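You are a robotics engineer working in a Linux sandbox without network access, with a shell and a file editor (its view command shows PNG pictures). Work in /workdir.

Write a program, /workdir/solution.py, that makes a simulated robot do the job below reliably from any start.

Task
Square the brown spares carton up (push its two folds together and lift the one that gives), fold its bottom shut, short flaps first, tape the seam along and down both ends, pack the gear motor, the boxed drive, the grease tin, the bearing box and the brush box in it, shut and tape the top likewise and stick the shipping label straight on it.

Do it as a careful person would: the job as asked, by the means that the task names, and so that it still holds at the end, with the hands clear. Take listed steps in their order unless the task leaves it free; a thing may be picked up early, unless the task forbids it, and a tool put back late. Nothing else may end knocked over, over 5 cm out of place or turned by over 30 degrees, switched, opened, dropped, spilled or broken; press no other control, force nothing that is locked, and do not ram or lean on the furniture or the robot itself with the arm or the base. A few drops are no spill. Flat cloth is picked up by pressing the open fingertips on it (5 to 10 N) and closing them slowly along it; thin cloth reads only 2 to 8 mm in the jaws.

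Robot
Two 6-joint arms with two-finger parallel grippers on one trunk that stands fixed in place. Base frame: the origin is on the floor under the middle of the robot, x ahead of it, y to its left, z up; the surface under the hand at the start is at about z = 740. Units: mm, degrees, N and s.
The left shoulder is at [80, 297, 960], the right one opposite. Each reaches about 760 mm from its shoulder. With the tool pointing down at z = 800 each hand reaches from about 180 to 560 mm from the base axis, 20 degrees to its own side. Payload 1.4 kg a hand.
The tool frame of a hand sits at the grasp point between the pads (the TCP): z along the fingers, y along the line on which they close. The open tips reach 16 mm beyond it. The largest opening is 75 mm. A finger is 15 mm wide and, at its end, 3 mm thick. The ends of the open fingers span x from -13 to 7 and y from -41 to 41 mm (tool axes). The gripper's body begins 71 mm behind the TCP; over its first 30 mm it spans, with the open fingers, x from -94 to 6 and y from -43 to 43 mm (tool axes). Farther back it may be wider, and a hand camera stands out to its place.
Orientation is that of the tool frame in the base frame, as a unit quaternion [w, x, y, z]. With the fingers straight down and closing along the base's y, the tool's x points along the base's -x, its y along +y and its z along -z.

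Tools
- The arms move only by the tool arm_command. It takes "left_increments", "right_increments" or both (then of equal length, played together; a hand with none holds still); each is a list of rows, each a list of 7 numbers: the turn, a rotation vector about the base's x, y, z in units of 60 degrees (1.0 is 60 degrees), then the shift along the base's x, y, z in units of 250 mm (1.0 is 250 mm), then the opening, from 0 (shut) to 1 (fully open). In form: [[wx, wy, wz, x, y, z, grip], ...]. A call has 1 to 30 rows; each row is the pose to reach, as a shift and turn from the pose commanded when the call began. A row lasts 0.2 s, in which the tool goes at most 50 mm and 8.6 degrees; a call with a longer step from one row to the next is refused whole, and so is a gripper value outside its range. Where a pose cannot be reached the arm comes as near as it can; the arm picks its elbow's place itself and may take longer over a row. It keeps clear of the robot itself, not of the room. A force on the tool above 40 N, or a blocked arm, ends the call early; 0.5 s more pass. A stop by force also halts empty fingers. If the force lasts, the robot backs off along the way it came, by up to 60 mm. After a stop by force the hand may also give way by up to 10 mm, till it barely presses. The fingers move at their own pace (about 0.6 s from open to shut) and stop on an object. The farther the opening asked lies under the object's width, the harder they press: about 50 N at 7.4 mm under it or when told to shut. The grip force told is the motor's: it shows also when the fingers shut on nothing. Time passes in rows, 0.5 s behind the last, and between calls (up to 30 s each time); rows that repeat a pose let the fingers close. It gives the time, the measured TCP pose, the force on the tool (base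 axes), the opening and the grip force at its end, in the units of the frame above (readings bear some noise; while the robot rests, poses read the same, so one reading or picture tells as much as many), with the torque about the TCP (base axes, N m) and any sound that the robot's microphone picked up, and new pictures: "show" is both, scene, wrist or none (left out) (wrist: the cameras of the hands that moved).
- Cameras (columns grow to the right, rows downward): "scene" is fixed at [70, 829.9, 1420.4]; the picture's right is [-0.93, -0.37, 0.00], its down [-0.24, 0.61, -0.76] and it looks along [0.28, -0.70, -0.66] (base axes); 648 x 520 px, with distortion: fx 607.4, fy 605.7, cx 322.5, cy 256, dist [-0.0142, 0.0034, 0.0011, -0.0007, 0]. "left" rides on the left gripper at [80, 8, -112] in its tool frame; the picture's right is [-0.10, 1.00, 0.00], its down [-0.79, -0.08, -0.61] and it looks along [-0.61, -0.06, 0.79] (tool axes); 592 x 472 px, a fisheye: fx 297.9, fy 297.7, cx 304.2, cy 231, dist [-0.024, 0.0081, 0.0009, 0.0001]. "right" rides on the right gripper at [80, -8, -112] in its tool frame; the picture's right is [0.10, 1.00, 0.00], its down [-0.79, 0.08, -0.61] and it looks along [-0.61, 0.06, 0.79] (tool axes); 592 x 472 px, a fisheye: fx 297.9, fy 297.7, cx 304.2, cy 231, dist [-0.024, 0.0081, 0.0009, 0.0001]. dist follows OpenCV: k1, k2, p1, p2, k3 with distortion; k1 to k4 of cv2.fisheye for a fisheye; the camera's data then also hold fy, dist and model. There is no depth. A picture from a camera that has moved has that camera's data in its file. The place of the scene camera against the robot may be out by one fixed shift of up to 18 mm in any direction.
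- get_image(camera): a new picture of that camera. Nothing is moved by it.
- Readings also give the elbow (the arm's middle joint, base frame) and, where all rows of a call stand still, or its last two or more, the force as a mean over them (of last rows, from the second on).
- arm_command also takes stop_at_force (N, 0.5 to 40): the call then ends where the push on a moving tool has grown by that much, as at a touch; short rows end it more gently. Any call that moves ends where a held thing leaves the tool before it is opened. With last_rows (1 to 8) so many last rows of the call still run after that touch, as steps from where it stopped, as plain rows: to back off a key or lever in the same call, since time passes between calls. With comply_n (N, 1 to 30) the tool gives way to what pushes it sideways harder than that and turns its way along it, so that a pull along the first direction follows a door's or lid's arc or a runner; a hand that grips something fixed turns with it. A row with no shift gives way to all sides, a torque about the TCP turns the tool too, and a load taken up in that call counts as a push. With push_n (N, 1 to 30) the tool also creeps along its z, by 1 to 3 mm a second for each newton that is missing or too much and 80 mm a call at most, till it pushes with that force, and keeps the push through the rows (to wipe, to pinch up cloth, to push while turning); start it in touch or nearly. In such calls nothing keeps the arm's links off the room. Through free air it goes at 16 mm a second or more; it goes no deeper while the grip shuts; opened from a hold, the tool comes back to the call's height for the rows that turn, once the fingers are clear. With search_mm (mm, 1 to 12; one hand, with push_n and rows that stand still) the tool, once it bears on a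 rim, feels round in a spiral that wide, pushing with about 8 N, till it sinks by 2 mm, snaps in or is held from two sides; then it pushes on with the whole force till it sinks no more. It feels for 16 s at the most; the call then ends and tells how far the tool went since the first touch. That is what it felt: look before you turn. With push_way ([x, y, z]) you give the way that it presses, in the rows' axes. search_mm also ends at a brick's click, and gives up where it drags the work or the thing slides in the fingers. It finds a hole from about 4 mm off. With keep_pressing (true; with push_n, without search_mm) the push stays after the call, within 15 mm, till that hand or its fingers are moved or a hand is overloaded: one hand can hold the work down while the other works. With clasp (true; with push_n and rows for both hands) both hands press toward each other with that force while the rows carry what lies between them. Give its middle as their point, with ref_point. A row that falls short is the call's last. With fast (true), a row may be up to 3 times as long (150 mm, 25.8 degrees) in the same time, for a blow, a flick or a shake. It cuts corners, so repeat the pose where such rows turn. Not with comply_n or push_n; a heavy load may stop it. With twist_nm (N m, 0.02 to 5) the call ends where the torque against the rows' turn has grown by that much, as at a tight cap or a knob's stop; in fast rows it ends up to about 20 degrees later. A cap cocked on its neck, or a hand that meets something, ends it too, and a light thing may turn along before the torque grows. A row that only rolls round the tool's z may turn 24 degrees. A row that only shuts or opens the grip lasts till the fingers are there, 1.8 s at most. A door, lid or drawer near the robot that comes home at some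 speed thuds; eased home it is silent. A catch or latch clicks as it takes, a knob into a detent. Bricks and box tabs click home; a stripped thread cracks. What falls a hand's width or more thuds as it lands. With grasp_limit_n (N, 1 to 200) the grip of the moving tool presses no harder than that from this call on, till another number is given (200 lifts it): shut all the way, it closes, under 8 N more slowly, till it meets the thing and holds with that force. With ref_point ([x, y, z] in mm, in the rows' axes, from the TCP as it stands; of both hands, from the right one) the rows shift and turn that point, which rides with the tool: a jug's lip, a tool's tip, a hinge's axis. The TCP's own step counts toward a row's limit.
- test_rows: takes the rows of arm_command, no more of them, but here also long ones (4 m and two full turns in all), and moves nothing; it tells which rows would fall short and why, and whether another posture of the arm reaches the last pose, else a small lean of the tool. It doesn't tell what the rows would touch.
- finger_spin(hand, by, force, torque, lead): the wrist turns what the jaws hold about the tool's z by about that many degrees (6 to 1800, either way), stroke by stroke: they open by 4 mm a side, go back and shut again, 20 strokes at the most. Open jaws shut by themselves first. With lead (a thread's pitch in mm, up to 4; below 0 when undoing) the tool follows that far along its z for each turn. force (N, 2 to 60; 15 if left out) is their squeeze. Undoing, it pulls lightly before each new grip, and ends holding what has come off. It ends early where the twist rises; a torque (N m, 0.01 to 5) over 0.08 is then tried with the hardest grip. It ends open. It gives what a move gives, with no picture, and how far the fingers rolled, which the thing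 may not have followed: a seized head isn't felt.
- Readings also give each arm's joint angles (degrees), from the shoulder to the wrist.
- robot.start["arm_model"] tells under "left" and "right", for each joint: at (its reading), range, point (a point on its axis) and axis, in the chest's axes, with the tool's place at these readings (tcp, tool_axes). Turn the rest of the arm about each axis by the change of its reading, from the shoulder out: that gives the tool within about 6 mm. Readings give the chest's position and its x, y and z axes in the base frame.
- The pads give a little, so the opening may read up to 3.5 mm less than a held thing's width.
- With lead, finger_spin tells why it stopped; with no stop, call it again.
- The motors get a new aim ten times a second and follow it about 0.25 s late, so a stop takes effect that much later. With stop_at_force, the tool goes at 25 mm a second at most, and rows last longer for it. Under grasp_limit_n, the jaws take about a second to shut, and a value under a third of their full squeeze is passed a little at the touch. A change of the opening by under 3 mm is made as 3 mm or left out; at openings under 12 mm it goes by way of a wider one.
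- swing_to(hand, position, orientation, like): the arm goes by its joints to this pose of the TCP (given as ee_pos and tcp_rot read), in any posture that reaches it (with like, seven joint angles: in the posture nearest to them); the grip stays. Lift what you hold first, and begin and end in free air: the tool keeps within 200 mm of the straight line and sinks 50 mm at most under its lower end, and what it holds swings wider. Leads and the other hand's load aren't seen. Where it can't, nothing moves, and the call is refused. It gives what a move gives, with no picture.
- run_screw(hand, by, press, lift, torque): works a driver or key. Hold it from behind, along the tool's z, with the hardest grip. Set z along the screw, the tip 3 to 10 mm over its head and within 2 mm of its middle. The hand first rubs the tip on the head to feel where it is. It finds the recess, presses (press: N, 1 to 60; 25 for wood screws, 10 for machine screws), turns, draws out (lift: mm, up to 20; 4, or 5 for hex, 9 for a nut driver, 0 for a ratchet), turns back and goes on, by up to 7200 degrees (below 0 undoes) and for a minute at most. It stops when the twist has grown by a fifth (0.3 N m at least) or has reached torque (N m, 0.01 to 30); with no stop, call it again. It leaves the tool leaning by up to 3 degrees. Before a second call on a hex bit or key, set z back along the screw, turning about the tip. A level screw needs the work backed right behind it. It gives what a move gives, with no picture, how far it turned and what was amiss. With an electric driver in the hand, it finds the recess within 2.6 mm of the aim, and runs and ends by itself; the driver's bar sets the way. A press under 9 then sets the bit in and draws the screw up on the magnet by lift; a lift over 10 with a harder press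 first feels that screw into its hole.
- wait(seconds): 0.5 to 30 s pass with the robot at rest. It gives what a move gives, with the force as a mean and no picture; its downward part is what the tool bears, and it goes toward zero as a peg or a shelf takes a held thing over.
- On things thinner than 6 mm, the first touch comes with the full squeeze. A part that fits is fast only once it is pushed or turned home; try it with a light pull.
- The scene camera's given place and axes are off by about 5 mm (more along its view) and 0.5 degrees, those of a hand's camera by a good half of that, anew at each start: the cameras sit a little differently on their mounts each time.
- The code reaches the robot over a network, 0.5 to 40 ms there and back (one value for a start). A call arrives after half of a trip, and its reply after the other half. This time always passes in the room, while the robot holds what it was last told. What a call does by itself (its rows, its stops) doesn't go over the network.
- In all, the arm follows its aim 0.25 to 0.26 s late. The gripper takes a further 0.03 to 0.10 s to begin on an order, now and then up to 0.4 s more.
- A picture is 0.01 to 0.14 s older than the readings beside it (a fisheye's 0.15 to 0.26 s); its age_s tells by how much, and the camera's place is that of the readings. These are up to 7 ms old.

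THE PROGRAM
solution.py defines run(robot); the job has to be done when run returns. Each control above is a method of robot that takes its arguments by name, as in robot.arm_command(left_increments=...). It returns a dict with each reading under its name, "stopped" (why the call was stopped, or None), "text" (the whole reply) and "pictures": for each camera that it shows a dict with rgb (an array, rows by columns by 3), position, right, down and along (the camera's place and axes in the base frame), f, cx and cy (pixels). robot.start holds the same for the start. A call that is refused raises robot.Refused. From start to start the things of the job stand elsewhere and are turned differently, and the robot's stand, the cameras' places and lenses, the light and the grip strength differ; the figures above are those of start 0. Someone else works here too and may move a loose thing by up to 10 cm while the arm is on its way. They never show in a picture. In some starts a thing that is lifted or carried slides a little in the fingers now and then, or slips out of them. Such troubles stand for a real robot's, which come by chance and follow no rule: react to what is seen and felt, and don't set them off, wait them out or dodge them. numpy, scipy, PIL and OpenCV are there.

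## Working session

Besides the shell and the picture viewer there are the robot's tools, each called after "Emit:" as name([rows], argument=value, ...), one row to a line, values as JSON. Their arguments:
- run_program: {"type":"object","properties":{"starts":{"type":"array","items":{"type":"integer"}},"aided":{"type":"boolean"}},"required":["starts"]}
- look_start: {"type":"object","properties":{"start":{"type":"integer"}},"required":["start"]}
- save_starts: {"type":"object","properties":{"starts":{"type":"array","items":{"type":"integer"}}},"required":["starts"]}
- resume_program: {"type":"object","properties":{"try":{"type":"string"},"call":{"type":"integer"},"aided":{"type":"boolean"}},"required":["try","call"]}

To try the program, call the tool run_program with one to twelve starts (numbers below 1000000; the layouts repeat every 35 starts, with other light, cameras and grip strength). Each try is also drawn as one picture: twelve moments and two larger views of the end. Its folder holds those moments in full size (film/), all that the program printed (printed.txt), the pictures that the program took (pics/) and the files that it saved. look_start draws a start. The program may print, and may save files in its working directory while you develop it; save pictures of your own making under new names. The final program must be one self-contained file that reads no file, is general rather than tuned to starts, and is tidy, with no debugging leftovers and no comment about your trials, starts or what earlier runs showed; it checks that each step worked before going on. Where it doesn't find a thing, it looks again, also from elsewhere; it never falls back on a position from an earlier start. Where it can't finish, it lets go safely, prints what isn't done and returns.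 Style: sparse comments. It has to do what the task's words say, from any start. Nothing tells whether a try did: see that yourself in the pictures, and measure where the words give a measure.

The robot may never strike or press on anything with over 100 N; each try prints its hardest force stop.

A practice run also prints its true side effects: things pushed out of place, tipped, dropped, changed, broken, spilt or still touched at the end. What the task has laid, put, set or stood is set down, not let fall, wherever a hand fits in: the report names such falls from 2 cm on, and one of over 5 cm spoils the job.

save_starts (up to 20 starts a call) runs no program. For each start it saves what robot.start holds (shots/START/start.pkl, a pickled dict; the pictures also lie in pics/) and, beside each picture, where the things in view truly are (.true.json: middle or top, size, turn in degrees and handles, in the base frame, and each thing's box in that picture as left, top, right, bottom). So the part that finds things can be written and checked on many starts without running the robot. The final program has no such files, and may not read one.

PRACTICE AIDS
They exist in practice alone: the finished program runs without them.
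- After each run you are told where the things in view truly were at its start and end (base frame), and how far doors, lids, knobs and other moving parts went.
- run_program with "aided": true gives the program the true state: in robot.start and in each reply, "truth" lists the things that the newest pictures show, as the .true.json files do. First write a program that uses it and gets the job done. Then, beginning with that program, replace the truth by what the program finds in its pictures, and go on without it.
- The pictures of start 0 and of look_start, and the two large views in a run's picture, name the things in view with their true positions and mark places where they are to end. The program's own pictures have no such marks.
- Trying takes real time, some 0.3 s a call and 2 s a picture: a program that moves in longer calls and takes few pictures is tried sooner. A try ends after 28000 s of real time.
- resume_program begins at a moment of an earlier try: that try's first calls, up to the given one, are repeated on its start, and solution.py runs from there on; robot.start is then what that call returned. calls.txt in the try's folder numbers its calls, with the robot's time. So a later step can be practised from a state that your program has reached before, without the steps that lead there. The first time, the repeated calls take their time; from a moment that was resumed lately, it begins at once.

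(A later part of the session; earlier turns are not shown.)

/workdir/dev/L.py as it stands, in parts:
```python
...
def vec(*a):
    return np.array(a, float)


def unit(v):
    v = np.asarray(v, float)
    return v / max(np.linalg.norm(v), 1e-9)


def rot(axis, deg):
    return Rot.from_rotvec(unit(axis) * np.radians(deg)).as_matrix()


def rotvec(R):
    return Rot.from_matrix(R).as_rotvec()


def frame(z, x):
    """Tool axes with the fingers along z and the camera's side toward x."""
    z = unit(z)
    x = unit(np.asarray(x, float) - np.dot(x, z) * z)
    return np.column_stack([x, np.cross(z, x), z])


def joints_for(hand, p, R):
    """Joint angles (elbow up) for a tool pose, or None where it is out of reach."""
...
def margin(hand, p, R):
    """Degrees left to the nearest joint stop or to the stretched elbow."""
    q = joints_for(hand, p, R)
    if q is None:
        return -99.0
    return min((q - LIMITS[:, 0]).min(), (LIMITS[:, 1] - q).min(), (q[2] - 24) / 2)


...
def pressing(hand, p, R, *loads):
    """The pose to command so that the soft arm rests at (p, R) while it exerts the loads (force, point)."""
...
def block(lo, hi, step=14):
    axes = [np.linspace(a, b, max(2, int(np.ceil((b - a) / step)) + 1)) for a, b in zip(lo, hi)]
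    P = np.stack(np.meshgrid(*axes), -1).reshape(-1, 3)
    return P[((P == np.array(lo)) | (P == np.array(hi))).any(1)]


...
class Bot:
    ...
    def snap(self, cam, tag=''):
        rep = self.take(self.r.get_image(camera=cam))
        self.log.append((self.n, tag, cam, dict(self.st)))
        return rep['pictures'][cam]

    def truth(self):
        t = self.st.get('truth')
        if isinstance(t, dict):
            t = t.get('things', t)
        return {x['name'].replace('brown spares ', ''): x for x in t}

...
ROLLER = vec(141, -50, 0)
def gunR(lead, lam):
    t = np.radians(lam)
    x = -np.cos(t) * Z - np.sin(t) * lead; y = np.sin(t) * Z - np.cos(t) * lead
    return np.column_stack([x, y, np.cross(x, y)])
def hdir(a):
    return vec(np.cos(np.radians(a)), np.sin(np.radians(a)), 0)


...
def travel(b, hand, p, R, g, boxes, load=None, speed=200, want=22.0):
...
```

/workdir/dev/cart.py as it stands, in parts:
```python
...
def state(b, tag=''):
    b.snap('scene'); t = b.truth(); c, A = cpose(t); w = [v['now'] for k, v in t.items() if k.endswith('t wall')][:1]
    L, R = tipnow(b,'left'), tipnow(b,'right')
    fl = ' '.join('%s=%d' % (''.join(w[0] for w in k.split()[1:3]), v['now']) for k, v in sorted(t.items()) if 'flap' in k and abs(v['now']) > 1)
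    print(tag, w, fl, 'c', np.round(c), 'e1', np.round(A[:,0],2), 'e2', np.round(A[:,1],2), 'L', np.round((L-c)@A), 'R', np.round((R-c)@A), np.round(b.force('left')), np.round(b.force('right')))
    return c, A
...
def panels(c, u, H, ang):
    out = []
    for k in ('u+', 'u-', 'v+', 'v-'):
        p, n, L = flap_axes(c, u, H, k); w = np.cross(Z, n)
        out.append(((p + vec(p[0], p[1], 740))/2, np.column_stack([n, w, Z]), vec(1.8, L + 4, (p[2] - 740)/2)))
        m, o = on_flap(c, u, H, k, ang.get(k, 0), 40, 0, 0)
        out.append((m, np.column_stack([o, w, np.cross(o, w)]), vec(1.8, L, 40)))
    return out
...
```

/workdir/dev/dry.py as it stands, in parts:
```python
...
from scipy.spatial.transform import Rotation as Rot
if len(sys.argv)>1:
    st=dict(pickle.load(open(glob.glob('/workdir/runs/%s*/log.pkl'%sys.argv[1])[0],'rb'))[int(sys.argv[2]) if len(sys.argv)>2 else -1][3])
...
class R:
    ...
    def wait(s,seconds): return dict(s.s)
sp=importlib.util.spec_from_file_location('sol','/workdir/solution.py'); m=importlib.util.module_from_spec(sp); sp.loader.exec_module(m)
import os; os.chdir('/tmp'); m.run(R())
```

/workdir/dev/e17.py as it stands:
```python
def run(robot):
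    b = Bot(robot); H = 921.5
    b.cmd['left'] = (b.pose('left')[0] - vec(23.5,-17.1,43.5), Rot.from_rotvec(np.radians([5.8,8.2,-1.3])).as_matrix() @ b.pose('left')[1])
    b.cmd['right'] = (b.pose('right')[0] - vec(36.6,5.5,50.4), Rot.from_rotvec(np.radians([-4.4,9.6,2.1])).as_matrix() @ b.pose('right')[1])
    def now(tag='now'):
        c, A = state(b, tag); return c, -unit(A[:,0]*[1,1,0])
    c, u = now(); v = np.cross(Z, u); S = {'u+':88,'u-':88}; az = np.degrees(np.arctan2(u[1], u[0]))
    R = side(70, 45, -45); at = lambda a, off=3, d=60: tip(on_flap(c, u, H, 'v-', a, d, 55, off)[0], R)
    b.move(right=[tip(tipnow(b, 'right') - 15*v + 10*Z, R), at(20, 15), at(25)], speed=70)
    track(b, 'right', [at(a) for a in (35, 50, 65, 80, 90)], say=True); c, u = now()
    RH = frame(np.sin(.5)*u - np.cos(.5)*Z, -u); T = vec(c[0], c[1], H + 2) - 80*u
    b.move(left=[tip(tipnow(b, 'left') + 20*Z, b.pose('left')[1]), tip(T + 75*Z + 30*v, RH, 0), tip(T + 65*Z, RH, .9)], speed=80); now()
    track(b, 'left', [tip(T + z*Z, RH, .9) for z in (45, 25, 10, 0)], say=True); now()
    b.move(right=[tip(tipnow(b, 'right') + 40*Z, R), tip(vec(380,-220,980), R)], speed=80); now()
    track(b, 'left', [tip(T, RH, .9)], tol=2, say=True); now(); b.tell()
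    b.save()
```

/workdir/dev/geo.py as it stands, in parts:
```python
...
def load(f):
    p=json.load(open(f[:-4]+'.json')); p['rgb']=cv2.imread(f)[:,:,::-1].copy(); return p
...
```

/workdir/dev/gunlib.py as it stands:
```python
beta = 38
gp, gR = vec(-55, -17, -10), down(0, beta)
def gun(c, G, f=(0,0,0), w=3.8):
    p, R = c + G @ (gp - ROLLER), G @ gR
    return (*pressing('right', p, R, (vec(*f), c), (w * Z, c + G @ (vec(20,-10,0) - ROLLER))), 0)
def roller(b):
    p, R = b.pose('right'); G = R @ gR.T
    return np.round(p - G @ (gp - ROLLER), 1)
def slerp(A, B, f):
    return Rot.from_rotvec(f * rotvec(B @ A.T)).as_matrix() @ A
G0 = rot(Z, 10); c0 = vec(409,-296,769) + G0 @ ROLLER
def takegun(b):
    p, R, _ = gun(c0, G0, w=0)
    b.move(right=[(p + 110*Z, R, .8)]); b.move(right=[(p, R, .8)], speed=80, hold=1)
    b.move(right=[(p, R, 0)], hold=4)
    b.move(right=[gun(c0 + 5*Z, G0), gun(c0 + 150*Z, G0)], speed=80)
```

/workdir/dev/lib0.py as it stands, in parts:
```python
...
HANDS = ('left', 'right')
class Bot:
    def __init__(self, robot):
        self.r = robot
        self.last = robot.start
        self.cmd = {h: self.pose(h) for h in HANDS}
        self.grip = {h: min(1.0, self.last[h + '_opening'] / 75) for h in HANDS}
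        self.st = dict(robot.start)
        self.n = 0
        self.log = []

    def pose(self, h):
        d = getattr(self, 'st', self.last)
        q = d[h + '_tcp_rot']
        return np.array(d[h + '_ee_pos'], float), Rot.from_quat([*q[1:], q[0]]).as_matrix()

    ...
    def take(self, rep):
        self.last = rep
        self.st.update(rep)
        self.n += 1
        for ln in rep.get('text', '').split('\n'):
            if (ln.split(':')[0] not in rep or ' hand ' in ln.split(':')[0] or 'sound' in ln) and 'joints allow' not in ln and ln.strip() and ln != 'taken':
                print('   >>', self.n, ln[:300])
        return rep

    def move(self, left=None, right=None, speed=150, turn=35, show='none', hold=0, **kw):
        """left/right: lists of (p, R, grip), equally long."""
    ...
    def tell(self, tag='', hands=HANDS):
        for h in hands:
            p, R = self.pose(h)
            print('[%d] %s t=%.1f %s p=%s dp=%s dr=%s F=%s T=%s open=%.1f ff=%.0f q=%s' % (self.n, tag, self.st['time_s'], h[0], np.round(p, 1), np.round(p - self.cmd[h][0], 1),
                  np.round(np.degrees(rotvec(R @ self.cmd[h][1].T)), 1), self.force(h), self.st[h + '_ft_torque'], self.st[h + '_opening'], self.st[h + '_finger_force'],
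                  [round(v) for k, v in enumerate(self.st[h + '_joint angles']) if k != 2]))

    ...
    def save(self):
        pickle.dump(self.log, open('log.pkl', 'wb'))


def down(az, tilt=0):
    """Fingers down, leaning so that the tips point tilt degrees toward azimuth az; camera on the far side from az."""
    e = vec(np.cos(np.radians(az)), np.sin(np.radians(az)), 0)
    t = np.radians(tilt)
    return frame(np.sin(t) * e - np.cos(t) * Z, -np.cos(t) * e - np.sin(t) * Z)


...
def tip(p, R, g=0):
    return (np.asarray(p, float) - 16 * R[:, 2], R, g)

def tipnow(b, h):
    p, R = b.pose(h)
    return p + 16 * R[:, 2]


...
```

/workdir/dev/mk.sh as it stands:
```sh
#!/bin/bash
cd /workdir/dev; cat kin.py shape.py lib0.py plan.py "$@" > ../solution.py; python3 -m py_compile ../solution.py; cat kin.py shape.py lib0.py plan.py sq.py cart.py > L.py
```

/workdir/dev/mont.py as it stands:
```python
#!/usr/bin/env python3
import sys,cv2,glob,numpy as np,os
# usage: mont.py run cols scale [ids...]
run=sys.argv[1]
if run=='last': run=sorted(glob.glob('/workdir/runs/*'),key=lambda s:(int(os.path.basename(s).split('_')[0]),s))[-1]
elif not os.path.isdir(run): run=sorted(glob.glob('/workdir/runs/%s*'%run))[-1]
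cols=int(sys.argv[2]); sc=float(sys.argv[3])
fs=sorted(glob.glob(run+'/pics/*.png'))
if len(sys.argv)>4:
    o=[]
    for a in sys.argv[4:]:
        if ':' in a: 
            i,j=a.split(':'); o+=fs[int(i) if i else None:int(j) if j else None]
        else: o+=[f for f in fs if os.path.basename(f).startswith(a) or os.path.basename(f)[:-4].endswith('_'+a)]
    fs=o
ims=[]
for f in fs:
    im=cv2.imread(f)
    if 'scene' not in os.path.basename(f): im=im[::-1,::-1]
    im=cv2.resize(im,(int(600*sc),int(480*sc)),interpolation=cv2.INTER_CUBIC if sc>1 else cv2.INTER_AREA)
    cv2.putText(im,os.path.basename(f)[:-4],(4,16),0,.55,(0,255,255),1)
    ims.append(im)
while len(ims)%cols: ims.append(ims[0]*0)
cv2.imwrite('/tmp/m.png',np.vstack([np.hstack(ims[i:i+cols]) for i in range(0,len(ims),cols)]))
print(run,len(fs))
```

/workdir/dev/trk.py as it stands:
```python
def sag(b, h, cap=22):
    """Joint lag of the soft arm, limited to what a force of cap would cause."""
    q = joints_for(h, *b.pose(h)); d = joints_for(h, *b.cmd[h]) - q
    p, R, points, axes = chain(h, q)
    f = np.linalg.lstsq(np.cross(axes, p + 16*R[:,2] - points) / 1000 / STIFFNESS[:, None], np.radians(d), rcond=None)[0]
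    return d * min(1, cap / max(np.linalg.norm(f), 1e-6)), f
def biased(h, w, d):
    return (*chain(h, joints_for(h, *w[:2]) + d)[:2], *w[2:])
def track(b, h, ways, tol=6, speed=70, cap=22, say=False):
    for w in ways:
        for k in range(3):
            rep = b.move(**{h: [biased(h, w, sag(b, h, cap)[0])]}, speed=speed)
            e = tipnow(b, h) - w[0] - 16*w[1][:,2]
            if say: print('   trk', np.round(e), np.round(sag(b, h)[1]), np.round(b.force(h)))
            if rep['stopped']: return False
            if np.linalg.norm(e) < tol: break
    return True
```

```bash
cd /workdir/dev; python3 - <<'E'
s=open('lib0.py').read()
s=s.replace("""        self.n = 0
        self.log = []
""","""        self.n = 0
        self.log = []
        self.cmds = []
        for h, (p, q, g) in globals().get('RESUME', {}).items():
            self.cmd[h], self.grip[h] = (vec(*p), Rot.from_rotvec(q).as_matrix()), g
""")
s=s.replace("""            if rep['stopped']:
                print('STOPPED', rep['stopped'])
                for h in rows:
                    self.cmd[h] = self.pose(h)
                return rep
""","""            short = [h for h in rows if any(k.startswith(h + ' hand out of reach') for k in rep)]
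            if rep['stopped'] or short:
                print('STOPPED', rep['stopped'], short)
                for h in (rows if rep['stopped'] else short):
                    self.cmd[h] = self.pose(h)
            self.cmds.append((self.st['time_s'], {h: (self.cmd[h][0].tolist(), rotvec(self.cmd[h][1]).tolist(), self.grip[h]) for h in HANDS}))
            if rep['stopped'] or short:
                rep['stopped'] = rep['stopped'] or 'short'
                return rep
""")
s=s.replace("pickle.dump(self.log, open('log.pkl', 'wb'))","pickle.dump([(n, t, c, {k: v for k, v in s.items() if k != 'pictures'}) for n, t, c, s in self.log], open('log.pkl', 'wb')); pickle.dump(self.cmds, open('cmds.pkl', 'wb'))")
s=s.replace("print('   >>', self.n, ln[:300])","print('   >>', self.n, ln[:40], ln[40:][-90:])")
open('lib0.py','w').write(s)
E
cat > rs.py <<'E'
#!/usr/bin/env python3
# rs.py RUN TAG [k]: writes resume.py for the k-th snapshot with that tag, prints the call number
import sys,glob,pickle
d=glob.glob('/workdir/runs/%s*'%sys.argv[1])[0]; L=pickle.load(open(d+'/log.pkl','rb')); C=pickle.load(open(d+'/cmds.pkl','rb'))
e=[l for l in L if l[1]==sys.argv[2]][int(sys.argv[3]) if len(sys.argv)>3 else -1]; t=e[3]['time_s']
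c=[x for x in C if x[0]<=t+1e-6]
open('/workdir/dev/resume.py','w').write('RESUME = %r\n'%(c[-1][1] if c else {}))
pickle.dump(e[3],open('/tmp/resume_state.pkl','wb'))
print(d.split('/')[-1],'call',[l.split()[0] for l in open(d+'/calls.txt') if abs(float(l.split()[1])-t)<.06 and 'get_image' in l][-1])
E
chmod +x rs.py; sed -i "s|^if len(sys.argv)>1:|if sys.argv[1:]==['r']: st=pickle.load(open('/tmp/resume_state.pkl','rb'))\nelif len(sys.argv)>1:|" dry.py
sed -i "s|^import os; os.chdir('/tmp'); m.run(R())|import os; os.chdir('/tmp'); m.RESUME={}; m.run(R())|" dry.py
sed -i "s/^    b.snap('scene'); t = b.truth(); c, A = cpose(t)/    b.snap('scene', tag); t = b.truth(); c, A = cpose(t)/" cart.py
grep -a -m12 trk ../runs/041_start5/printed.txt
python3 - <<'E'
s=open('/workdir/dev/e17.py').read()
i=s.index("    RH = frame"); 
s=s[:i]+"""    RH = frame(np.sin(.5)*u - np.cos(.5)*Z, -u); T = vec(c[0], c[1], H + 2) - 80*u
    b.take(robot.wait(seconds=10))
    b.move(left=[tip(tipnow(b, 'left') + 20*Z, b.pose('left')[1]), tip(T + 75*Z + 60*v, b.pose('left')[1], 0)], right=[tip(tipnow(b, 'right') + 20*Z, R), tip(tipnow(b, 'right') + 70*Z - 40*v, R)], speed=80)
    travel(b, 'right', vec(330,-330,960), down(0,20), .8, panels(c,u,H,{**S,'v+':50,'v-':50})); c, u = now('free')
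    T = vec(c[0], c[1], H + 2) - 80*u
    travel(b, 'left', *tip(T + 65*Z, RH, .9), panels(c,u,H,{**S,'v+':50,'v-':50})); b.tell()
    track(b, 'left', [tip(T + z*Z, RH, .9) for z in (40, 20, 0)], say=True); now()
    track(b, 'left', [tip(T, RH, .9)], tol=2, say=True); now('held'); b.tell()
    b.save()
"""
s=s.replace(", say=True); c, u = now()","); c, u = now()")
open('/workdir/dev/e17.py','w').write(s)
E
./mk.sh sq.py cart.py trk.py e17.py
```

```text
   trk [ 3. -6.  5.] [ 2.  3. -3.] [-0. -2.  2.]
   trk [ 3. -1.  2.] [ 2.  4. -4.] [-1. -2.  2.]
   trk [ 3. -4.  6.] [ 2.  5. -5.] [-2. -5.  4.]
   trk [ 3. -1.  4.] [ 2.  5. -6.] [ 1. -4.  4.]
   trk [ 3. -0.  7.] [ 2.  7. -7.] [-1. -6.  5.]
   trk [2. 2. 3.] [ 2.  6. -7.] [-2. -5.  5.]
   trk [3. 2. 3.] [ 2.  6. -7.] [ 0. -5.  6.]
   trk [3. 3. 8.] [ 2.  6. -9.] [ 0. -4.  8.]
   trk [2. 3. 7.] [  2.   6. -10.] [-1. -4.  9.]
   trk [2. 3. 7.] [  3.   6. -11.] [-2. -3. 10.]
   trk [ 0.  1. 14.] [ 3. -3. -8.] [ 1. -1.  1.]
   trk [-0.  0. 14.] [  6.  -5. -13.] [0. 0. 0.]
```

Emit:
resume_program(try="040_start5", call=117, aided=true)

```text
start 5: the program ran to its end; ended at 329 s after 32 calls; force stops 0; side effects: so carton back bottom is still touched; so carton front bottom is still touched; picture: runs/042_start5/film.png
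truly, at the start (base frame, mm): brown spares carton middle [385.0, 80.0, 742.0], turned -90.0 degrees; gear motor middle [311.0, -405.0, 760.0], turned -94.0 degrees; brown spares carton inside top [340.0, 80.0, 823.0], turned -90.0 degrees; boxed drive middle [587.0, 87.0, 756.0], turned -173.0 degrees; grease tin middle [374.0, -472.0, 760.0], turned 178.0 degrees; bearing box middle [252.0, 440.0, 754.0], turned -60.0 degrees; brush box middle [502.0, 400.0, 751.0], turned -91.0 degrees; shipping label middle [505.0, 295.0, 815.0], turned -90.0 degrees; label feeder middle [531.0, 295.0, 777.0], turned -90.0 degrees; brown spares carton left wall middle [385.0, 115.0, 748.0], turned to 2.0 degrees (shut 90.0, open 0.0); red tape gun middle [409.0, -296.0, 769.0], turned 10.0 degrees; brown spares carton left bottom flap middle [298.0, 115.0, 748.0], turned to 0.0 degrees (shut 90.0, open 0.0); brown spares carton left top flap middle [472.0, 115.0, 748.0], turned to 0.0 degrees (shut 90.0, open 0.0); brown spares carton front bottom flap middle [294.0, 80.0, 742.0], turned to 0.0 degrees (shut 90.0, open 0.0); brown spares carton front top flap middle [476.0, 80.0, 742.0], turned to 0.0 degrees (shut 90.0, open 0.0); brown spares carton right bottom flap middle [298.0, -115.0, 745.0], turned to -0.0 degrees (shut 90.0, open 0.0)
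truly, at the end (base frame, mm): brown spares carton middle [394.0, 87.0, 871.0], turned -168.0 degrees; gear motor middle [311.0, -405.0, 760.0], turned -94.0 degrees; brown spares carton inside top [411.0, 7.0, 916.0], turned -168.0 degrees; boxed drive middle [587.0, 87.0, 756.0], turned -173.0 degrees; grease tin middle [374.0, -472.0, 760.0], turned 178.0 degrees; bearing box middle [252.0, 440.0, 754.0], turned -60.0 degrees; brush box middle [502.0, 400.0, 751.0], turned -91.0 degrees; shipping label middle [505.0, 295.0, 815.0], turned -90.0 degrees; brown spares carton right bottom flap middle [337.0, -9.0, 918.0], turned to 90.0 degrees (shut 90.0, open 0.0); brown spares carton right wall middle [297.0, -18.0, 871.0], turned to 89.9 degrees (shut 90.0, open 0.0); brown spares carton back bottom flap middle [420.0, -33.0, 922.0], turned to 90.2 degrees (shut 90.0, open 0.0); brown spares carton front bottom flap middle [403.0, 48.0, 922.0], turned to 90.3 degrees (shut 90.0, open 0.0); brown spares carton back wall middle [429.0, -73.0, 871.0], turned to 90.1 degrees (shut 90.0, open 0.0); brown spares carton right top flap middle [297.0, -17.0, 784.0], turned to 0.0 degrees (shut 90.0, open 0.0); brown spares carton left bottom flap middle [486.0, 24.0, 918.0], turned to 90.0 degrees (shut 90.0, open 0.0); brown spares carton back top flap middle [429.0, -73.0, 780.0], turned to -0.2 degrees (shut 90.0, open 0.0)
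truly, parts that move: brown spares carton left wall turns from 90 (shut) to 0 (open) degrees: 2 at the start, 2 to 89.9 on the way, 89.9 at the end; brown spares carton left bottom flap turns from 90 (shut) to 0 (open) degrees: 0 at the start, 0 to 90 on the way, 90 at the end; brown spares carton left top flap turns from 90 (shut) to 0 (open) degrees: 0 at the start, 0 to 0 on the way, 0 at the end; brown spares carton front bottom flap turns from 90 (shut) to 0 (open) degrees: 0 at the start, 0 to 90.3 on the way, 90.3 at the end; brown spares carton front top flap turns from 90 (shut) to 0 (open) degrees: 0 at the start, -0.1 to 0.6 on the way, 0.2 at the end; brown spares carton right bottom flap turns from 90 (shut) to 0 (open) degrees: -0 at the start, -0 to 90 on the way, 90 at the end; brown spares carton back bottom flap turns from 90 (shut) to 0 (open) degrees: 34.1 at the start, 21.4 to 90.3 on the way, 90.2 at the end; brown spares carton back wall turns from 90 (shut) to 0 (open) degrees: 89.4 at the start, 89.4 to 90.2 on the way, 90.1 at the end
now [90.6] bb=34 bt=-2 fb=90 lb=90 rb=90 c [410.   4. 871.] e1 [-0.99 -0.13 -0.  ] e2 [ 0.  0. -1.] L [ 61. -52. -23.] R [-40. -53.  81.] [1. 1. 8.] [ 2. -2.  9.]
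now [90.4] bb=90 fb=90 lb=90 rb=90 c [412.   7. 871.] e1 [-0.98 -0.18 -0.  ] e2 [ 0.  0. -1.] L [ 62. -52. -21.] R [-51. -58.  22.] [ 1. -1.  7.] [ 1. -0. 12.]
free [89.8] bb=53 fb=53 lb=87 rb=87 c [411.   8. 871.] e1 [-0.98 -0.21  0.  ] e2 [-0.  0. -1.] L [  74. -130.  -62.] R [143. -75. 314.] [-0.  0. -1.] [ 2.  0. -0.]
[21]  t=321.8 l p=[ 322.2  -10.5 1008. ] dp=[-3.3 -0.1  5.5] dr=[ 0.7 -0.5 -0.2] F=[-2.1  3.2 -2.3] T=[-0.02, -0.02, 0.01] open=67.0 ff=0 q=[55, 23, 71, 74, 117, 62]
[21]  t=321.8 r p=[ 332.4 -329.5  961.4] dp=[2.4 0.5 1.4] dr=[ 0.4 -0.2  0.5] F=[0.4 0.2 1. ] T=[0.02, -0.02, 0.03] open=59.8 ff=0 q=[-7, -8, 116, 52, 87, -7]
   trk [ 2. -0.  0.] [ 1. -2. -3.] [ 0. -2.  2.]
   trk [ 4. -3. 11.] [ 2. -1. -6.] [ 1. -3.  7.]
   trk [ 3. -4.  8.] [ 2. -1. -8.] [1. 0. 3.]
   trk [ 3. -1.  2.] [ 1. -0. -9.] [ 2. -1.  6.]
   trk [ 2. -2.  9.] [  2.  -1. -12.] [ 2. -2. 10.]
   trk [ 2. -1.  4.] [  2.  -1. -13.] [-1.  0. 10.]
now [89.9] bb=89 fb=90 lb=89 rb=89 c [411.   7. 871.] e1 [-0.98 -0.21 -0.  ] e2 [ 0. -0. -1.] L [ 78. -56.   1.] R [143. -75. 313.] [-1.  0. 10.] [ 0.  0. -0.]
   trk [ 1. -2.  4.] [  2.  -1. -14.] [-1.  2. 11.]
   trk [ 2. -1.  4.] [  2.  -1. -15.] [-2.  0. 13.]
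   trk [ 2. -1.  3.] [  2.  -1. -17.] [-1.  0. 13.]
held [89.9] bb=90 fb=90 lb=90 rb=90 c [411.   7. 871.] e1 [-0.98 -0.21 -0.  ] e2 [ 0. -0. -1.] L [ 78. -55.   1.] R [143. -75. 313.] [-1.  0. 13.] [2. 0. 0.]
[32]  t=329.1 l p=[327.1 -11.3 940.7] dp=[ 18.8 -18.8  46.3] dr=[-5.3 -7.6  0.4] F=[-1.3  0.1 13. ] T=[0.11, 0.01, 0.08] open=66.5 ff=0 q=[55, 23, 87, 57, 116, 62]
[32]  t=329.1 r p=[ 332.2 -329.5  961.3] dp=[2.2 0.5 1.3] dr=[ 0.4 -0.2  0.5] F=[1.7 0.2 0.3] T=[0.01, 0.0, 0.0] open=59.8 ff=0 q=[-7, -8, 116, 52, 87, -7]
```

```bash
cd /workdir/dev
./rs.py 042 held; cat > e18.py <<'E'
GUN = np.vstack([block((-150,-45,-29),(80,62,29),25), block((80,-62,-29),(154,0,29),20)])
def tapes(b):
    for k, v in b.truth().items():
        if 'tape' in k and 'gun' not in k: print('   ', v)
def run(robot):
    b = Bot(robot); H = 925
    c, A = state(b); u = -unit(A[:,0]*[1,1,0]); v = np.cross(Z, u); c[2] = 0
    takegun(b)
    load = (GUN - gp) @ gR
    at = lambda s, z, lam, f=(0,0,0): gun(c + s*u + (H + z)*Z, gunR(-u, lam), f)
    box = [(c + 830*Z, np.column_stack([u, v, Z]), vec(119, 84, 95))]
    for w in (at(150,-50,8), at(131,-50,8), at(131,12,20), at(0,12,45)): print(np.round(joints_for('right', *w[:2])))
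    travel(b, 'right', *at(150, 40, 8), box, load)
    b.move(right=[at(150, -50, 8)], speed=80)
    def see(tag):
        state(b, tag); r = roller(b) - c; print('    roller', np.round([r @ u, r @ v, r[2] - H])); tapes(b)
    see('before')
    b.move(right=[at(131, -50, 8, -4*u)], speed=30, hold=4); see('wall')
    b.move(right=[at(131, 0, 15, -4*u)], speed=40); see('up')
    b.move(right=[at(127, 9, 20, -3*u - 3*Z), at(118, 12.5, 25, -6*Z), at(60, 12.5, 40, -6*Z)], speed=40); see('top')
    b.snap('left'); b.snap('right'); b.save()
E
./mk.sh sq.py cart.py trk.py gunlib.py resume.py e18.py; python3 dry.py r | grep -v 'roller\|e1'
```

```text
042_start5 call 149AttributeError: 'NoneType' object has no attribute 'rint'

The above exception was the direct cause of the following exception:

Traceback (most recent call last):
  File "/workdir/dev/dry.py", line 26, in <module>
    import os; os.chdir('/tmp'); m.RESUME={}; m.run(R())
                                              ~~~~~^^^^^
  File "/workdir/solution.py", line 591, in run
    for w in (at(150,-50,8), at(131,-50,8), at(131,12,20), at(0,12,45)): print(np.round(joints_for('right', *w[:2])))
                                                                               ~~~~~~~~^^^^^^^^^^^^^^^^^^^^^^^^^^^^^
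TypeError: loop of ufunc does not support argument 0 of type NoneType which has no callable rint method
```

```bash
cd /workdir; ls runs/01[4-7]*/pics | head -70; ls /tmp/*.png
```

```text
runs/014_start5/pics:
000_left.json
000_left.png
000_right.json
000_right.png
000_scene.json
000_scene.png
003_right.json
003_right.png
006_right.json
006_right.png
008_right.json
008_right.png
009_scene.json
009_scene.png
011_right.json
011_right.png
014_left.json
014_left.png
016_left.json
016_left.png
017_right.json
017_right.png
020_left.json
020_left.png
022_left.json
022_left.png
024_left.json
024_left.png
025_right.json
025_right.png
028_left.json
028_left.png

runs/015_start5/pics:
000_left.json
000_left.png
000_right.json
000_right.png
000_scene.json
000_scene.png
015_left.json
015_left.png
022_left.json
022_left.png
033_left.json
033_left.png
040_left.json
040_left.png
047_left.json
047_left.png
048_scene.json
048_scene.png

runs/016_start5/pics:
000_left.json
000_left.png
000_right.json
000_right.png
000_scene.json
000_scene.png
014_left.json
014_left.png
017_left.json
017_left.png
022_left.json
022_left.png
024_left.json
024_left.png
025_scene.json
/tmp/a.png
/tmp/b.png
/tmp/m.png
```

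```bash
cd /workdir; python3 dev/mont.py 014 2 1.2 003_right 006_right 014_left 016_left
```

```text
/workdir/runs/014_start5 4
```

View /tmp/m.png

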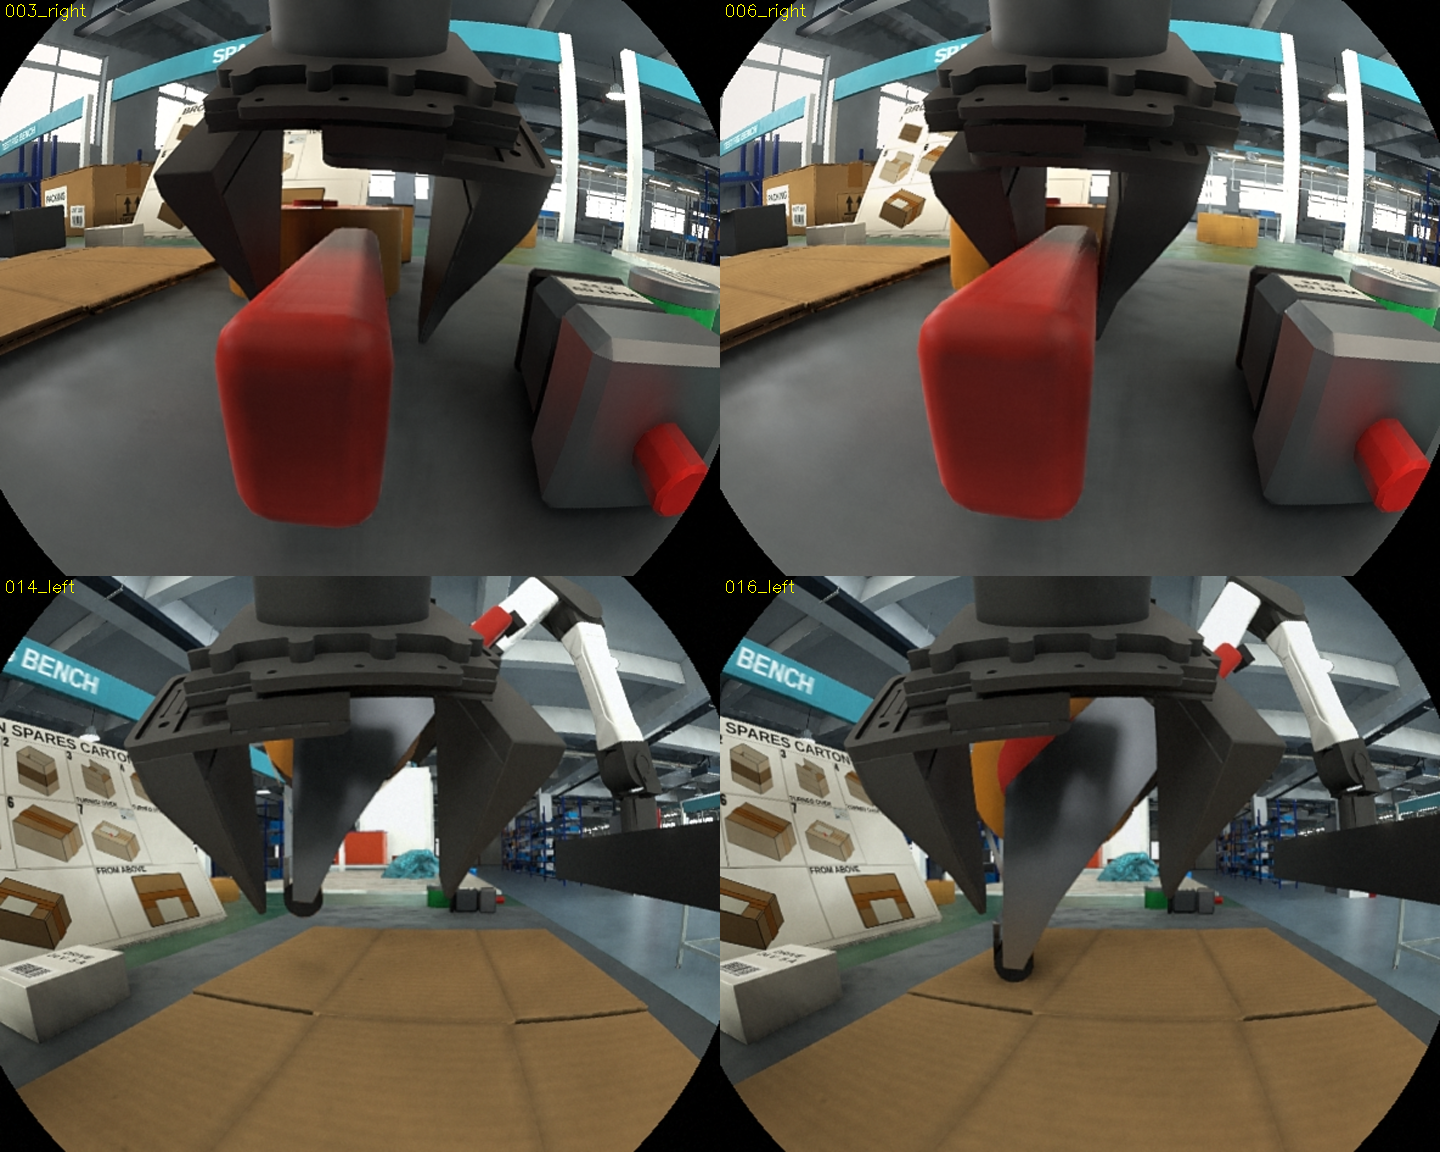

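```bash
cd /workdir; for r in runs/00[1-7]*; do echo $r $(ls $r/pics/*.png | xargs -n1 basename | grep -v 000 | sed 's/.png//' | tr '\n' ' '); done; cat dev/geo.py
```

```text
runs/002_start1
runs/004_start20 002_right 004_right 007_right 009_right 012_right 016_right 018_right 022_left 024_left 025_scene
runs/005_start5 003_right 006_right 008_right 011_right 013_right 017_right 019_left 022_left 023_scene
runs/006_start5 003_right 006_right 010_right 013_right 016_right 018_left 020_left 023_left 024_scene
runs/007_start5 003_left 004_right 007_scene 009_scene 011_scene 013_scene 015_scene 016_left 017_right 019_scene 022_scene
import json,cv2,numpy as np,glob,os
from camerr import proj
def load(f):
    p=json.load(open(f[:-4]+'.json')); p['rgb']=cv2.imread(f)[:,:,::-1].copy(); return p
def rays(p,uv):
    uv=np.asarray(uv,float).reshape(-1,2); R=np.array([p['right'],p['down'],p['along']]).T
    x=(uv[:,0]-p['cx'])/p['f']; y=(uv[:,1]-p['cy'])/p['fy']; k=p['dist']
    if p['model']=='fisheye':
        td=np.hypot(x,y); th=td.copy()
        for _ in range(8): th=td/(1+k[0]*th**2+k[1]*th**4+k[2]*th**6+k[3]*th**8)
        s=np.sin(th)/np.maximum(td,1e-9); d=np.c_[x*s,y*s,np.cos(th)]
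    else:
        u=cv2.undistortPoints(uv.reshape(-1,1,2),np.array([[p['f'],0,p['cx']],[0,p['fy'],p['cy']],[0,0,1]]),np.array(k,float)).reshape(-1,2); d=np.c_[u,np.ones(len(u))]
    return d@R.T
def onz(p,uv,z):
    d=rays(p,uv); o=np.array(p['position']); return o+d*((z-o[2])/d[:,2])[:,None]
def warp(p,o,ex,ey,w,h,s=1.0):
    u,v=np.meshgrid(np.arange(int(w*s))/s,np.arange(int(h*s))/s)
    P=np.asarray(o,float)+u.reshape(-1,1)*np.asarray(ex,float)+v.reshape(-1,1)*np.asarray(ey,float)
    m=proj(p,P).reshape(*u.shape,2).astype(np.float32)
    return cv2.remap(p['rgb'],m[...,0],m[...,1],cv2.INTER_CUBIC)
def top(p,z=740,x=(150,1100),y=(-700,700),s=1.0,grid=100):
    im=warp(p,(x[1],y[1],z),(0,-1,0),(-1,0,0),y[1]-y[0],x[1]-x[0],s).copy()
    if grid:
        for X in range(-(-x[0]//grid)*grid,x[1],grid):
            for Y in range(-(-y[0]//grid)*grid,y[1],grid):
                c=(int((y[1]-Y)*s),int((x[1]-X)*s)); cv2.drawMarker(im,c,(255,0,255),0,6)
            cv2.putText(im,str(X),(0,int((x[1]-X)*s)),0,.45,(255,255,0),1)
        for Y in range(-(-y[0]//grid)*grid,y[1],grid): cv2.putText(im,str(Y),(int((y[1]-Y)*s)-10,12),0,.45,(255,255,0),1)
    return im
def show(im,f='/tmp/m.png'): cv2.imwrite(f,im[:,:,::-1])
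```

```bash
cd /workdir; python3 dev/mont.py 006 3 .8 003_right 006_right 010_right 013_right 016_right 024_scene
```

```text
/workdir/runs/006_start5 6
```

View /tmp/m.png

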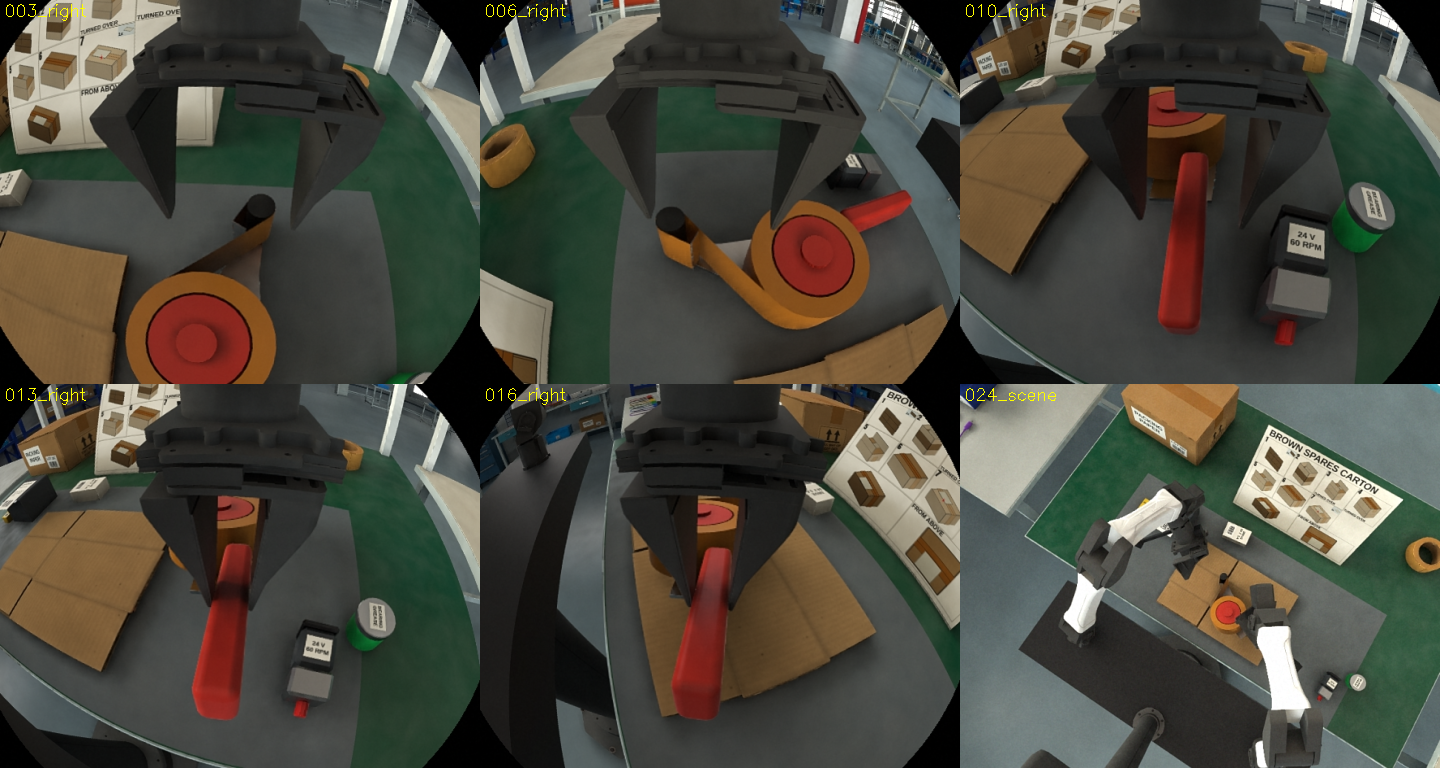

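```bash
cd /workdir/dev; cat > s7.py <<'E'
from L import *
import itertools
def gm(h,c,u,H,s,z,lam,gp,gR):
    G=gunR(-u,lam); return margin(h,c+s*u+(H+z)*Z+G@(gp-ROLLER),G@gR)
def study(h,c,az,gp,gR,H=925):
    u=hdir(az); f=lambda pts,ls:max((min(gm(h,c,u,H,s,z,l,gp,gR) for s,z in pts),l) for l in ls)
    a=f([(140,-50),(131,12)],range(-50,11,15)); m=f([(0,12)],range(-30,61,15)); e=f([(-120,12),(-131,-50)],range(50,96,15))
    return min(a[0],m[0],e[0]),[(round(x[0]),x[1]) for x in (a,m,e)]
if __name__=='__main__':
  for edge,y0 in ((365,150),(315,0),(215,0)):
    print('edge',edge,y0)
    for h in HANDS:
      for name,gp,gR in [('G1 %d'%b_,vec(-55,-17,-10),down(0,b_)) for b_ in (-20,0,20,38)]+[('G2 %d'%b_,vec(-55,-17,-10),down(180,-b_)) for b_ in (0,20)]:
        res=[]
        for az in range(-180,180,15):
            ca,sa=abs(np.cos(np.radians(az))),abs(np.sin(np.radians(az)))
            for dy in (0,1):
                c=vec(edge+118*ca+83*sa-25*min(1,3*ca),y0-211+118*sa+83*ca if dy==0 else y0+60,0)
                r=study(h,c,az,gp,gR); res.append((round(r[0]),az,np.round(c[:2]).tolist(),r[1]))
        res.sort(reverse=True)
        if res[0][0]>-5: print('  ',h,name,res[0],'| ok az',sorted({r[1] for r in res if r[0]>=8}))
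E
python3 s7.py
```

```text
edge 365 150
   left G1 20 (-1, -45, [482.0, 210.0], [(6, 10), (12, 60), (-1, 50)]) | ok az []
   left G1 38 (-3, -60, [471.0, 210.0], [(-3, 10), (0, 60), (4, 80)]) | ok az []
   left G2 0 (39, -120, [471.0, 83.0], [(47, 10), (50, -30), (39, 50)]) | ok az [-135, -120, -105, -90, -75]
   left G2 20 (31, -90, [448.0, 210.0], [(37, 10), (50, 45), (31, 50)]) | ok az [-120, -105, -90, -75, -60]
   right G2 0 (30, -45, [482.0, 81.0], [(33, 10), (39, 60), (30, 50)]) | ok az [-60, -45, -30, -15, 0]
   right G2 20 (14, -45, [482.0, 81.0], [(18, 10), (29, 60), (14, 50)]) | ok az [-45]
edge 315 0
   left G2 0 (37, -120, [421.0, 60.0], [(45, 10), (49, -15), (37, 50)]) | ok az [-150, -135, -120, -105, -90]
   left G2 20 (32, -105, [406.0, 60.0], [(32, 10), (49, 45), (38, 50)]) | ok az [-135, -120, -105, -90, -75]
   right G1 20 (3, 0, [408.0, -128.0], [(3, 10), (20, 60), (6, 50)]) | ok az []
   right G1 38 (-3, -15, [425.0, -100.0], [(2, 10), (3, 60), (-3, 80)]) | ok az []
   right G2 0 (39, -60, [421.0, -67.0], [(45, -5), (48, 30), (39, 50)]) | ok az [-90, -75, -60, -45, -30, -15, 0]
   right G2 20 (33, -45, [432.0, -69.0], [(33, 10), (47, 45), (36, 50)]) | ok az [-60, -45, -30, -15]
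edge 215 0
   left G1 -20 (-4, -135, [332.0, -69.0], [(-4, -50), (-4, 60), (3, 95)]) | ok az []
   left G1 38 (0, -75, [306.0, 60.0], [(6, 10), (19, 15), (0, 95)]) | ok az []
   left G2 0 (36, -135, [332.0, -69.0], [(44, 10), (50, 15), (36, 50)]) | ok az [-165, -150, -135, -120, -105]
   left G2 20 (32, -135, [332.0, -69.0], [(32, 10), (44, 45), (35, 50)]) | ok az [-150, -135, -120, -105, -90, -75]
   right G1 -20 (-4, -30, [334.0, 60.0], [(-4, -50), (-3, 60), (4, 95)]) | ok az []
   right G1 20 (-1, 0, [308.0, -128.0], [(18, 10), (20, 30), (-1, 95)]) | ok az []
   right G2 0 (36, -30, [334.0, 60.0], [(45, 10), (50, 15), (36, 50)]) | ok az [-75, -60, -45, -30, -15, 0]
   right G2 20 (33, -30, [334.0, 60.0], [(33, 10), (44, 45), (33, 50)]) | ok az [-60, -45, -30, -15, 0]
```

```bash
cd /workdir/dev
python3 - <<'E'
from s7 import *
c=vec(411,7,0);u=hdir(12);gp=vec(-55,-17,-10)
for b_ in (0,15):
  gR=down(180,-b_)
  for s,z,l in ((150,-50,8),(131,-50,8),(131,12,10),(60,12,10),(0,12,10),(0,12,40),(-120,12,50),(-131,-50,50)):
    G=gunR(-u,l); print(b_,s,z,l,np.round(joints_for('right',c+s*u+(925+z)*Z+G@(gp-ROLLER),G@gR)))
for p,yaw in (((270,-200),-35),((260,-210),-38),((280,-230),-45)):
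    G=rot(Z,yaw); print(p,yaw,[np.round(joints_for('right',vec(*p,759),G@down(180,-b_))) for b_ in (0,15)],np.round(joints_for('right',vec(*p,759),G@down(0,10))),np.round(vec(*p,0)+G@vec(82,26,0)),np.round(vec(*p,0)+G@vec(196,-33,0)))
E
```

```text
0 150 -50 8 [ 19.  54.  49. -13.   7.  -8.]
0 131 -50 8 [ 20.  48.  60. -18.   8.  -8.]
0 131 12 10 [ 20.  46.  50.  -6.   8. -10.]
0 60 12 10 [ 21.  26.  81. -18.   9. -10.]
0 0 12 10 [ 22.  13.  99. -22.  10. -10.]
0 0 12 40 [ 26. -10. 132. -32.  14. -40.]
0 -120 12 50 [ 42. -50. 157. -17.  30. -50.]
0 -131 -50 50 [ 44. -49. 171. -32.  32. -50.]AttributeError: 'NoneType' object has no attribute 'rint'

The above exception was the direct cause of the following exception:

Traceback (most recent call last):
  File "<stdin>", line 6, in <module>
TypeError: loop of ufunc does not support argument 0 of type NoneType which has no callable rint method
```

```bash
cd /workdir/dev; cat > gunlib.py <<'E'
GUN = np.vstack([block((-150,-30,-15),(-30,-4,15),25), block((-30,-45,-29),(80,62,29),25), block((80,-62,-29),(154,0,29),20)])
gp = vec(-55, -17, -9)
GR = {'R': down(0, 20)}
def gun(c, G, f=(0,0,0), w=3.8, g=0):
    p, R = c + G @ (gp - ROLLER), G @ GR['R']
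    return (*pressing('right', p, R, (vec(*f), c), (w * Z, c + G @ (vec(20,-10,0) - ROLLER))), g)
def roller(b):
    p, R = b.pose('right'); G = R @ GR['R'].T
    return np.round(p - G @ (gp - ROLLER), 1)
G0 = rot(Z, 10); c0 = vec(409,-296,769) + G0 @ ROLLER
def takegun(b, c0, G0, boxes):
    p, R, _ = gun(c0, G0, w=0)
    travel(b, 'right', p + 90*Z, R, .7, boxes); b.move(right=[(p, R, .7)], speed=80, hold=1)
    b.move(right=[(p, R, 0)], hold=4)
    b.move(right=[gun(c0 + 5*Z, G0), gun(c0 + 70*Z, G0)], speed=80)
def putgun(b, c, G):
    b.move(right=[gun(c + 70*Z, G), gun(c + 10*Z, G)], speed=100); b.move(right=[gun(c, G), gun(c, G, w=0)], speed=30)
    b.move(right=[gun(c, G, w=0, g=.7)], hold=2); b.move(right=[gun(c + 90*Z, G, w=0, g=.7)])
def tapes(b):
    for k, v in b.truth().items():
        if 'tape' in k: print('   ', k, {a: x for a, x in v.items() if a in ('centre', 'yaw', 'tilt') or 'gun' not in k})
E
cat > e18.py <<'E'
def run(robot):
    b = Bot(robot); H = 925
    c, A = state(b); u = -unit(A[:,0]*[1,1,0]); v = np.cross(Z, u); c[2] = 0
    box = [(c + 830*Z, np.column_stack([u, v, Z]), vec(119, 84, 95))]
    takegun(b, c0, G0, box); G1 = rot(Z, -45); c1 = vec(285,-215,760) + G1 @ (ROLLER - gp)
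    putgun(b, c1, G1); state(b, 'parked'); tapes(b)
    GR['R'] = down(180, 0); takegun(b, c1, G1, box); state(b, 'taken'); tapes(b); print(roller(b), np.round(c1), b.st['right_opening'])
    load = (GUN - gp) @ GR['R']
    at = lambda s, z, lam, f=(0,0,0): gun(c + s*u + (H + z)*Z, gunR(-u, lam), f)
    travel(b, 'right', *at(146, 20, 8), box, load)
    b.move(right=[at(146, -50, 8)], speed=80)
    def see(tag):
        state(b, tag); r = roller(b) - c; print('    roller', np.round([r @ u, r @ v, r[2] - H])); tapes(b)
    see('before')
    b.move(right=[at(131, -50, 8, -4*u)], speed=30, hold=4); see('wall')
    b.move(right=[at(131, 0, 12, -4*u)], speed=40); see('up')
    b.move(right=[at(127, 9, 12, -3*u - 3*Z), at(118, 12.5, 12, -6*Z), at(60, 12.5, 12, -6*Z)], speed=40); see('top')
    b.snap('left'); b.snap('right'); b.save()
E
./mk.sh sq.py cart.py trk.py gunlib.py resume.py e18.py; python3 dry.py r | grep -v 'roller\|e1\|gun'
```

```text
[ 410.8 -378.3  855.3] [ 400. -377.  769.] 0.0AttributeError: 'NoneType' object has no attribute 'radians'

The above exception was the direct cause of the following exception:

Traceback (most recent call last):
  File "/workdir/dev/dry.py", line 26, in <module>
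    import os; os.chdir('/tmp'); m.RESUME={}; m.run(R())
                                              ~~~~~^^^^^
  File "/workdir/solution.py", line 594, in run
    travel(b, 'right', *at(146, 20, 8), box, load)
    ~~~~~~^^^^^^^^^^^^^^^^^^^^^^^^^^^^^^^^^^^^^^^^
  File "/workdir/solution.py", line 415, in travel
    t0 = time.time(); way = route(hand, q0, q1, gap_at, want)
                            ~~~~~^^^^^^^^^^^^^^^^^^^^^^^^^^^^
  File "/workdir/solution.py", line 356, in route
    g0, g1 = gap_at(q0), gap_at(q1)
                         ~~~~~~^^^^
  File "/workdir/solution.py", line 411, in gap_at
    P, Q = chain(hand, q)[:2]
           ~~~~~^^^^^^^^^
  File "/workdir/solution.py", line 67, in chain
    a = np.radians(q)
TypeError: loop of ufunc does not support argument 0 of type NoneType which has no callable radians method
```

```bash
cd /workdir/dev; sed -i "s/travel(b, 'right', \*at(146, 20, 8), box, load)/travel(b, 'right', *at(100, 35, 22), box, load); b.move(right=[at(143, 15, 20), at(143, -20, 15)], speed=80)/; s/at(146, -50, 8)/at(143, -45, 11)/; s/at(131, -50, 8,/at(131, -45, 11,/; s/at(131, 0, 12,/at(131, 0, 14,/; s/at(127, 9, 12,/at(127, 9, 15,/; s/at(118, 12.5, 12,/at(118, 12.5, 15,/" e18.py; ./mk.sh sq.py cart.py trk.py gunlib.py resume.py e18.py; python3 dry.py r | grep -v 'roller\|e1\|gun'
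```

```text
[ 410.8 -378.3  855.3] [ 400. -377.  769.] 0.0
```

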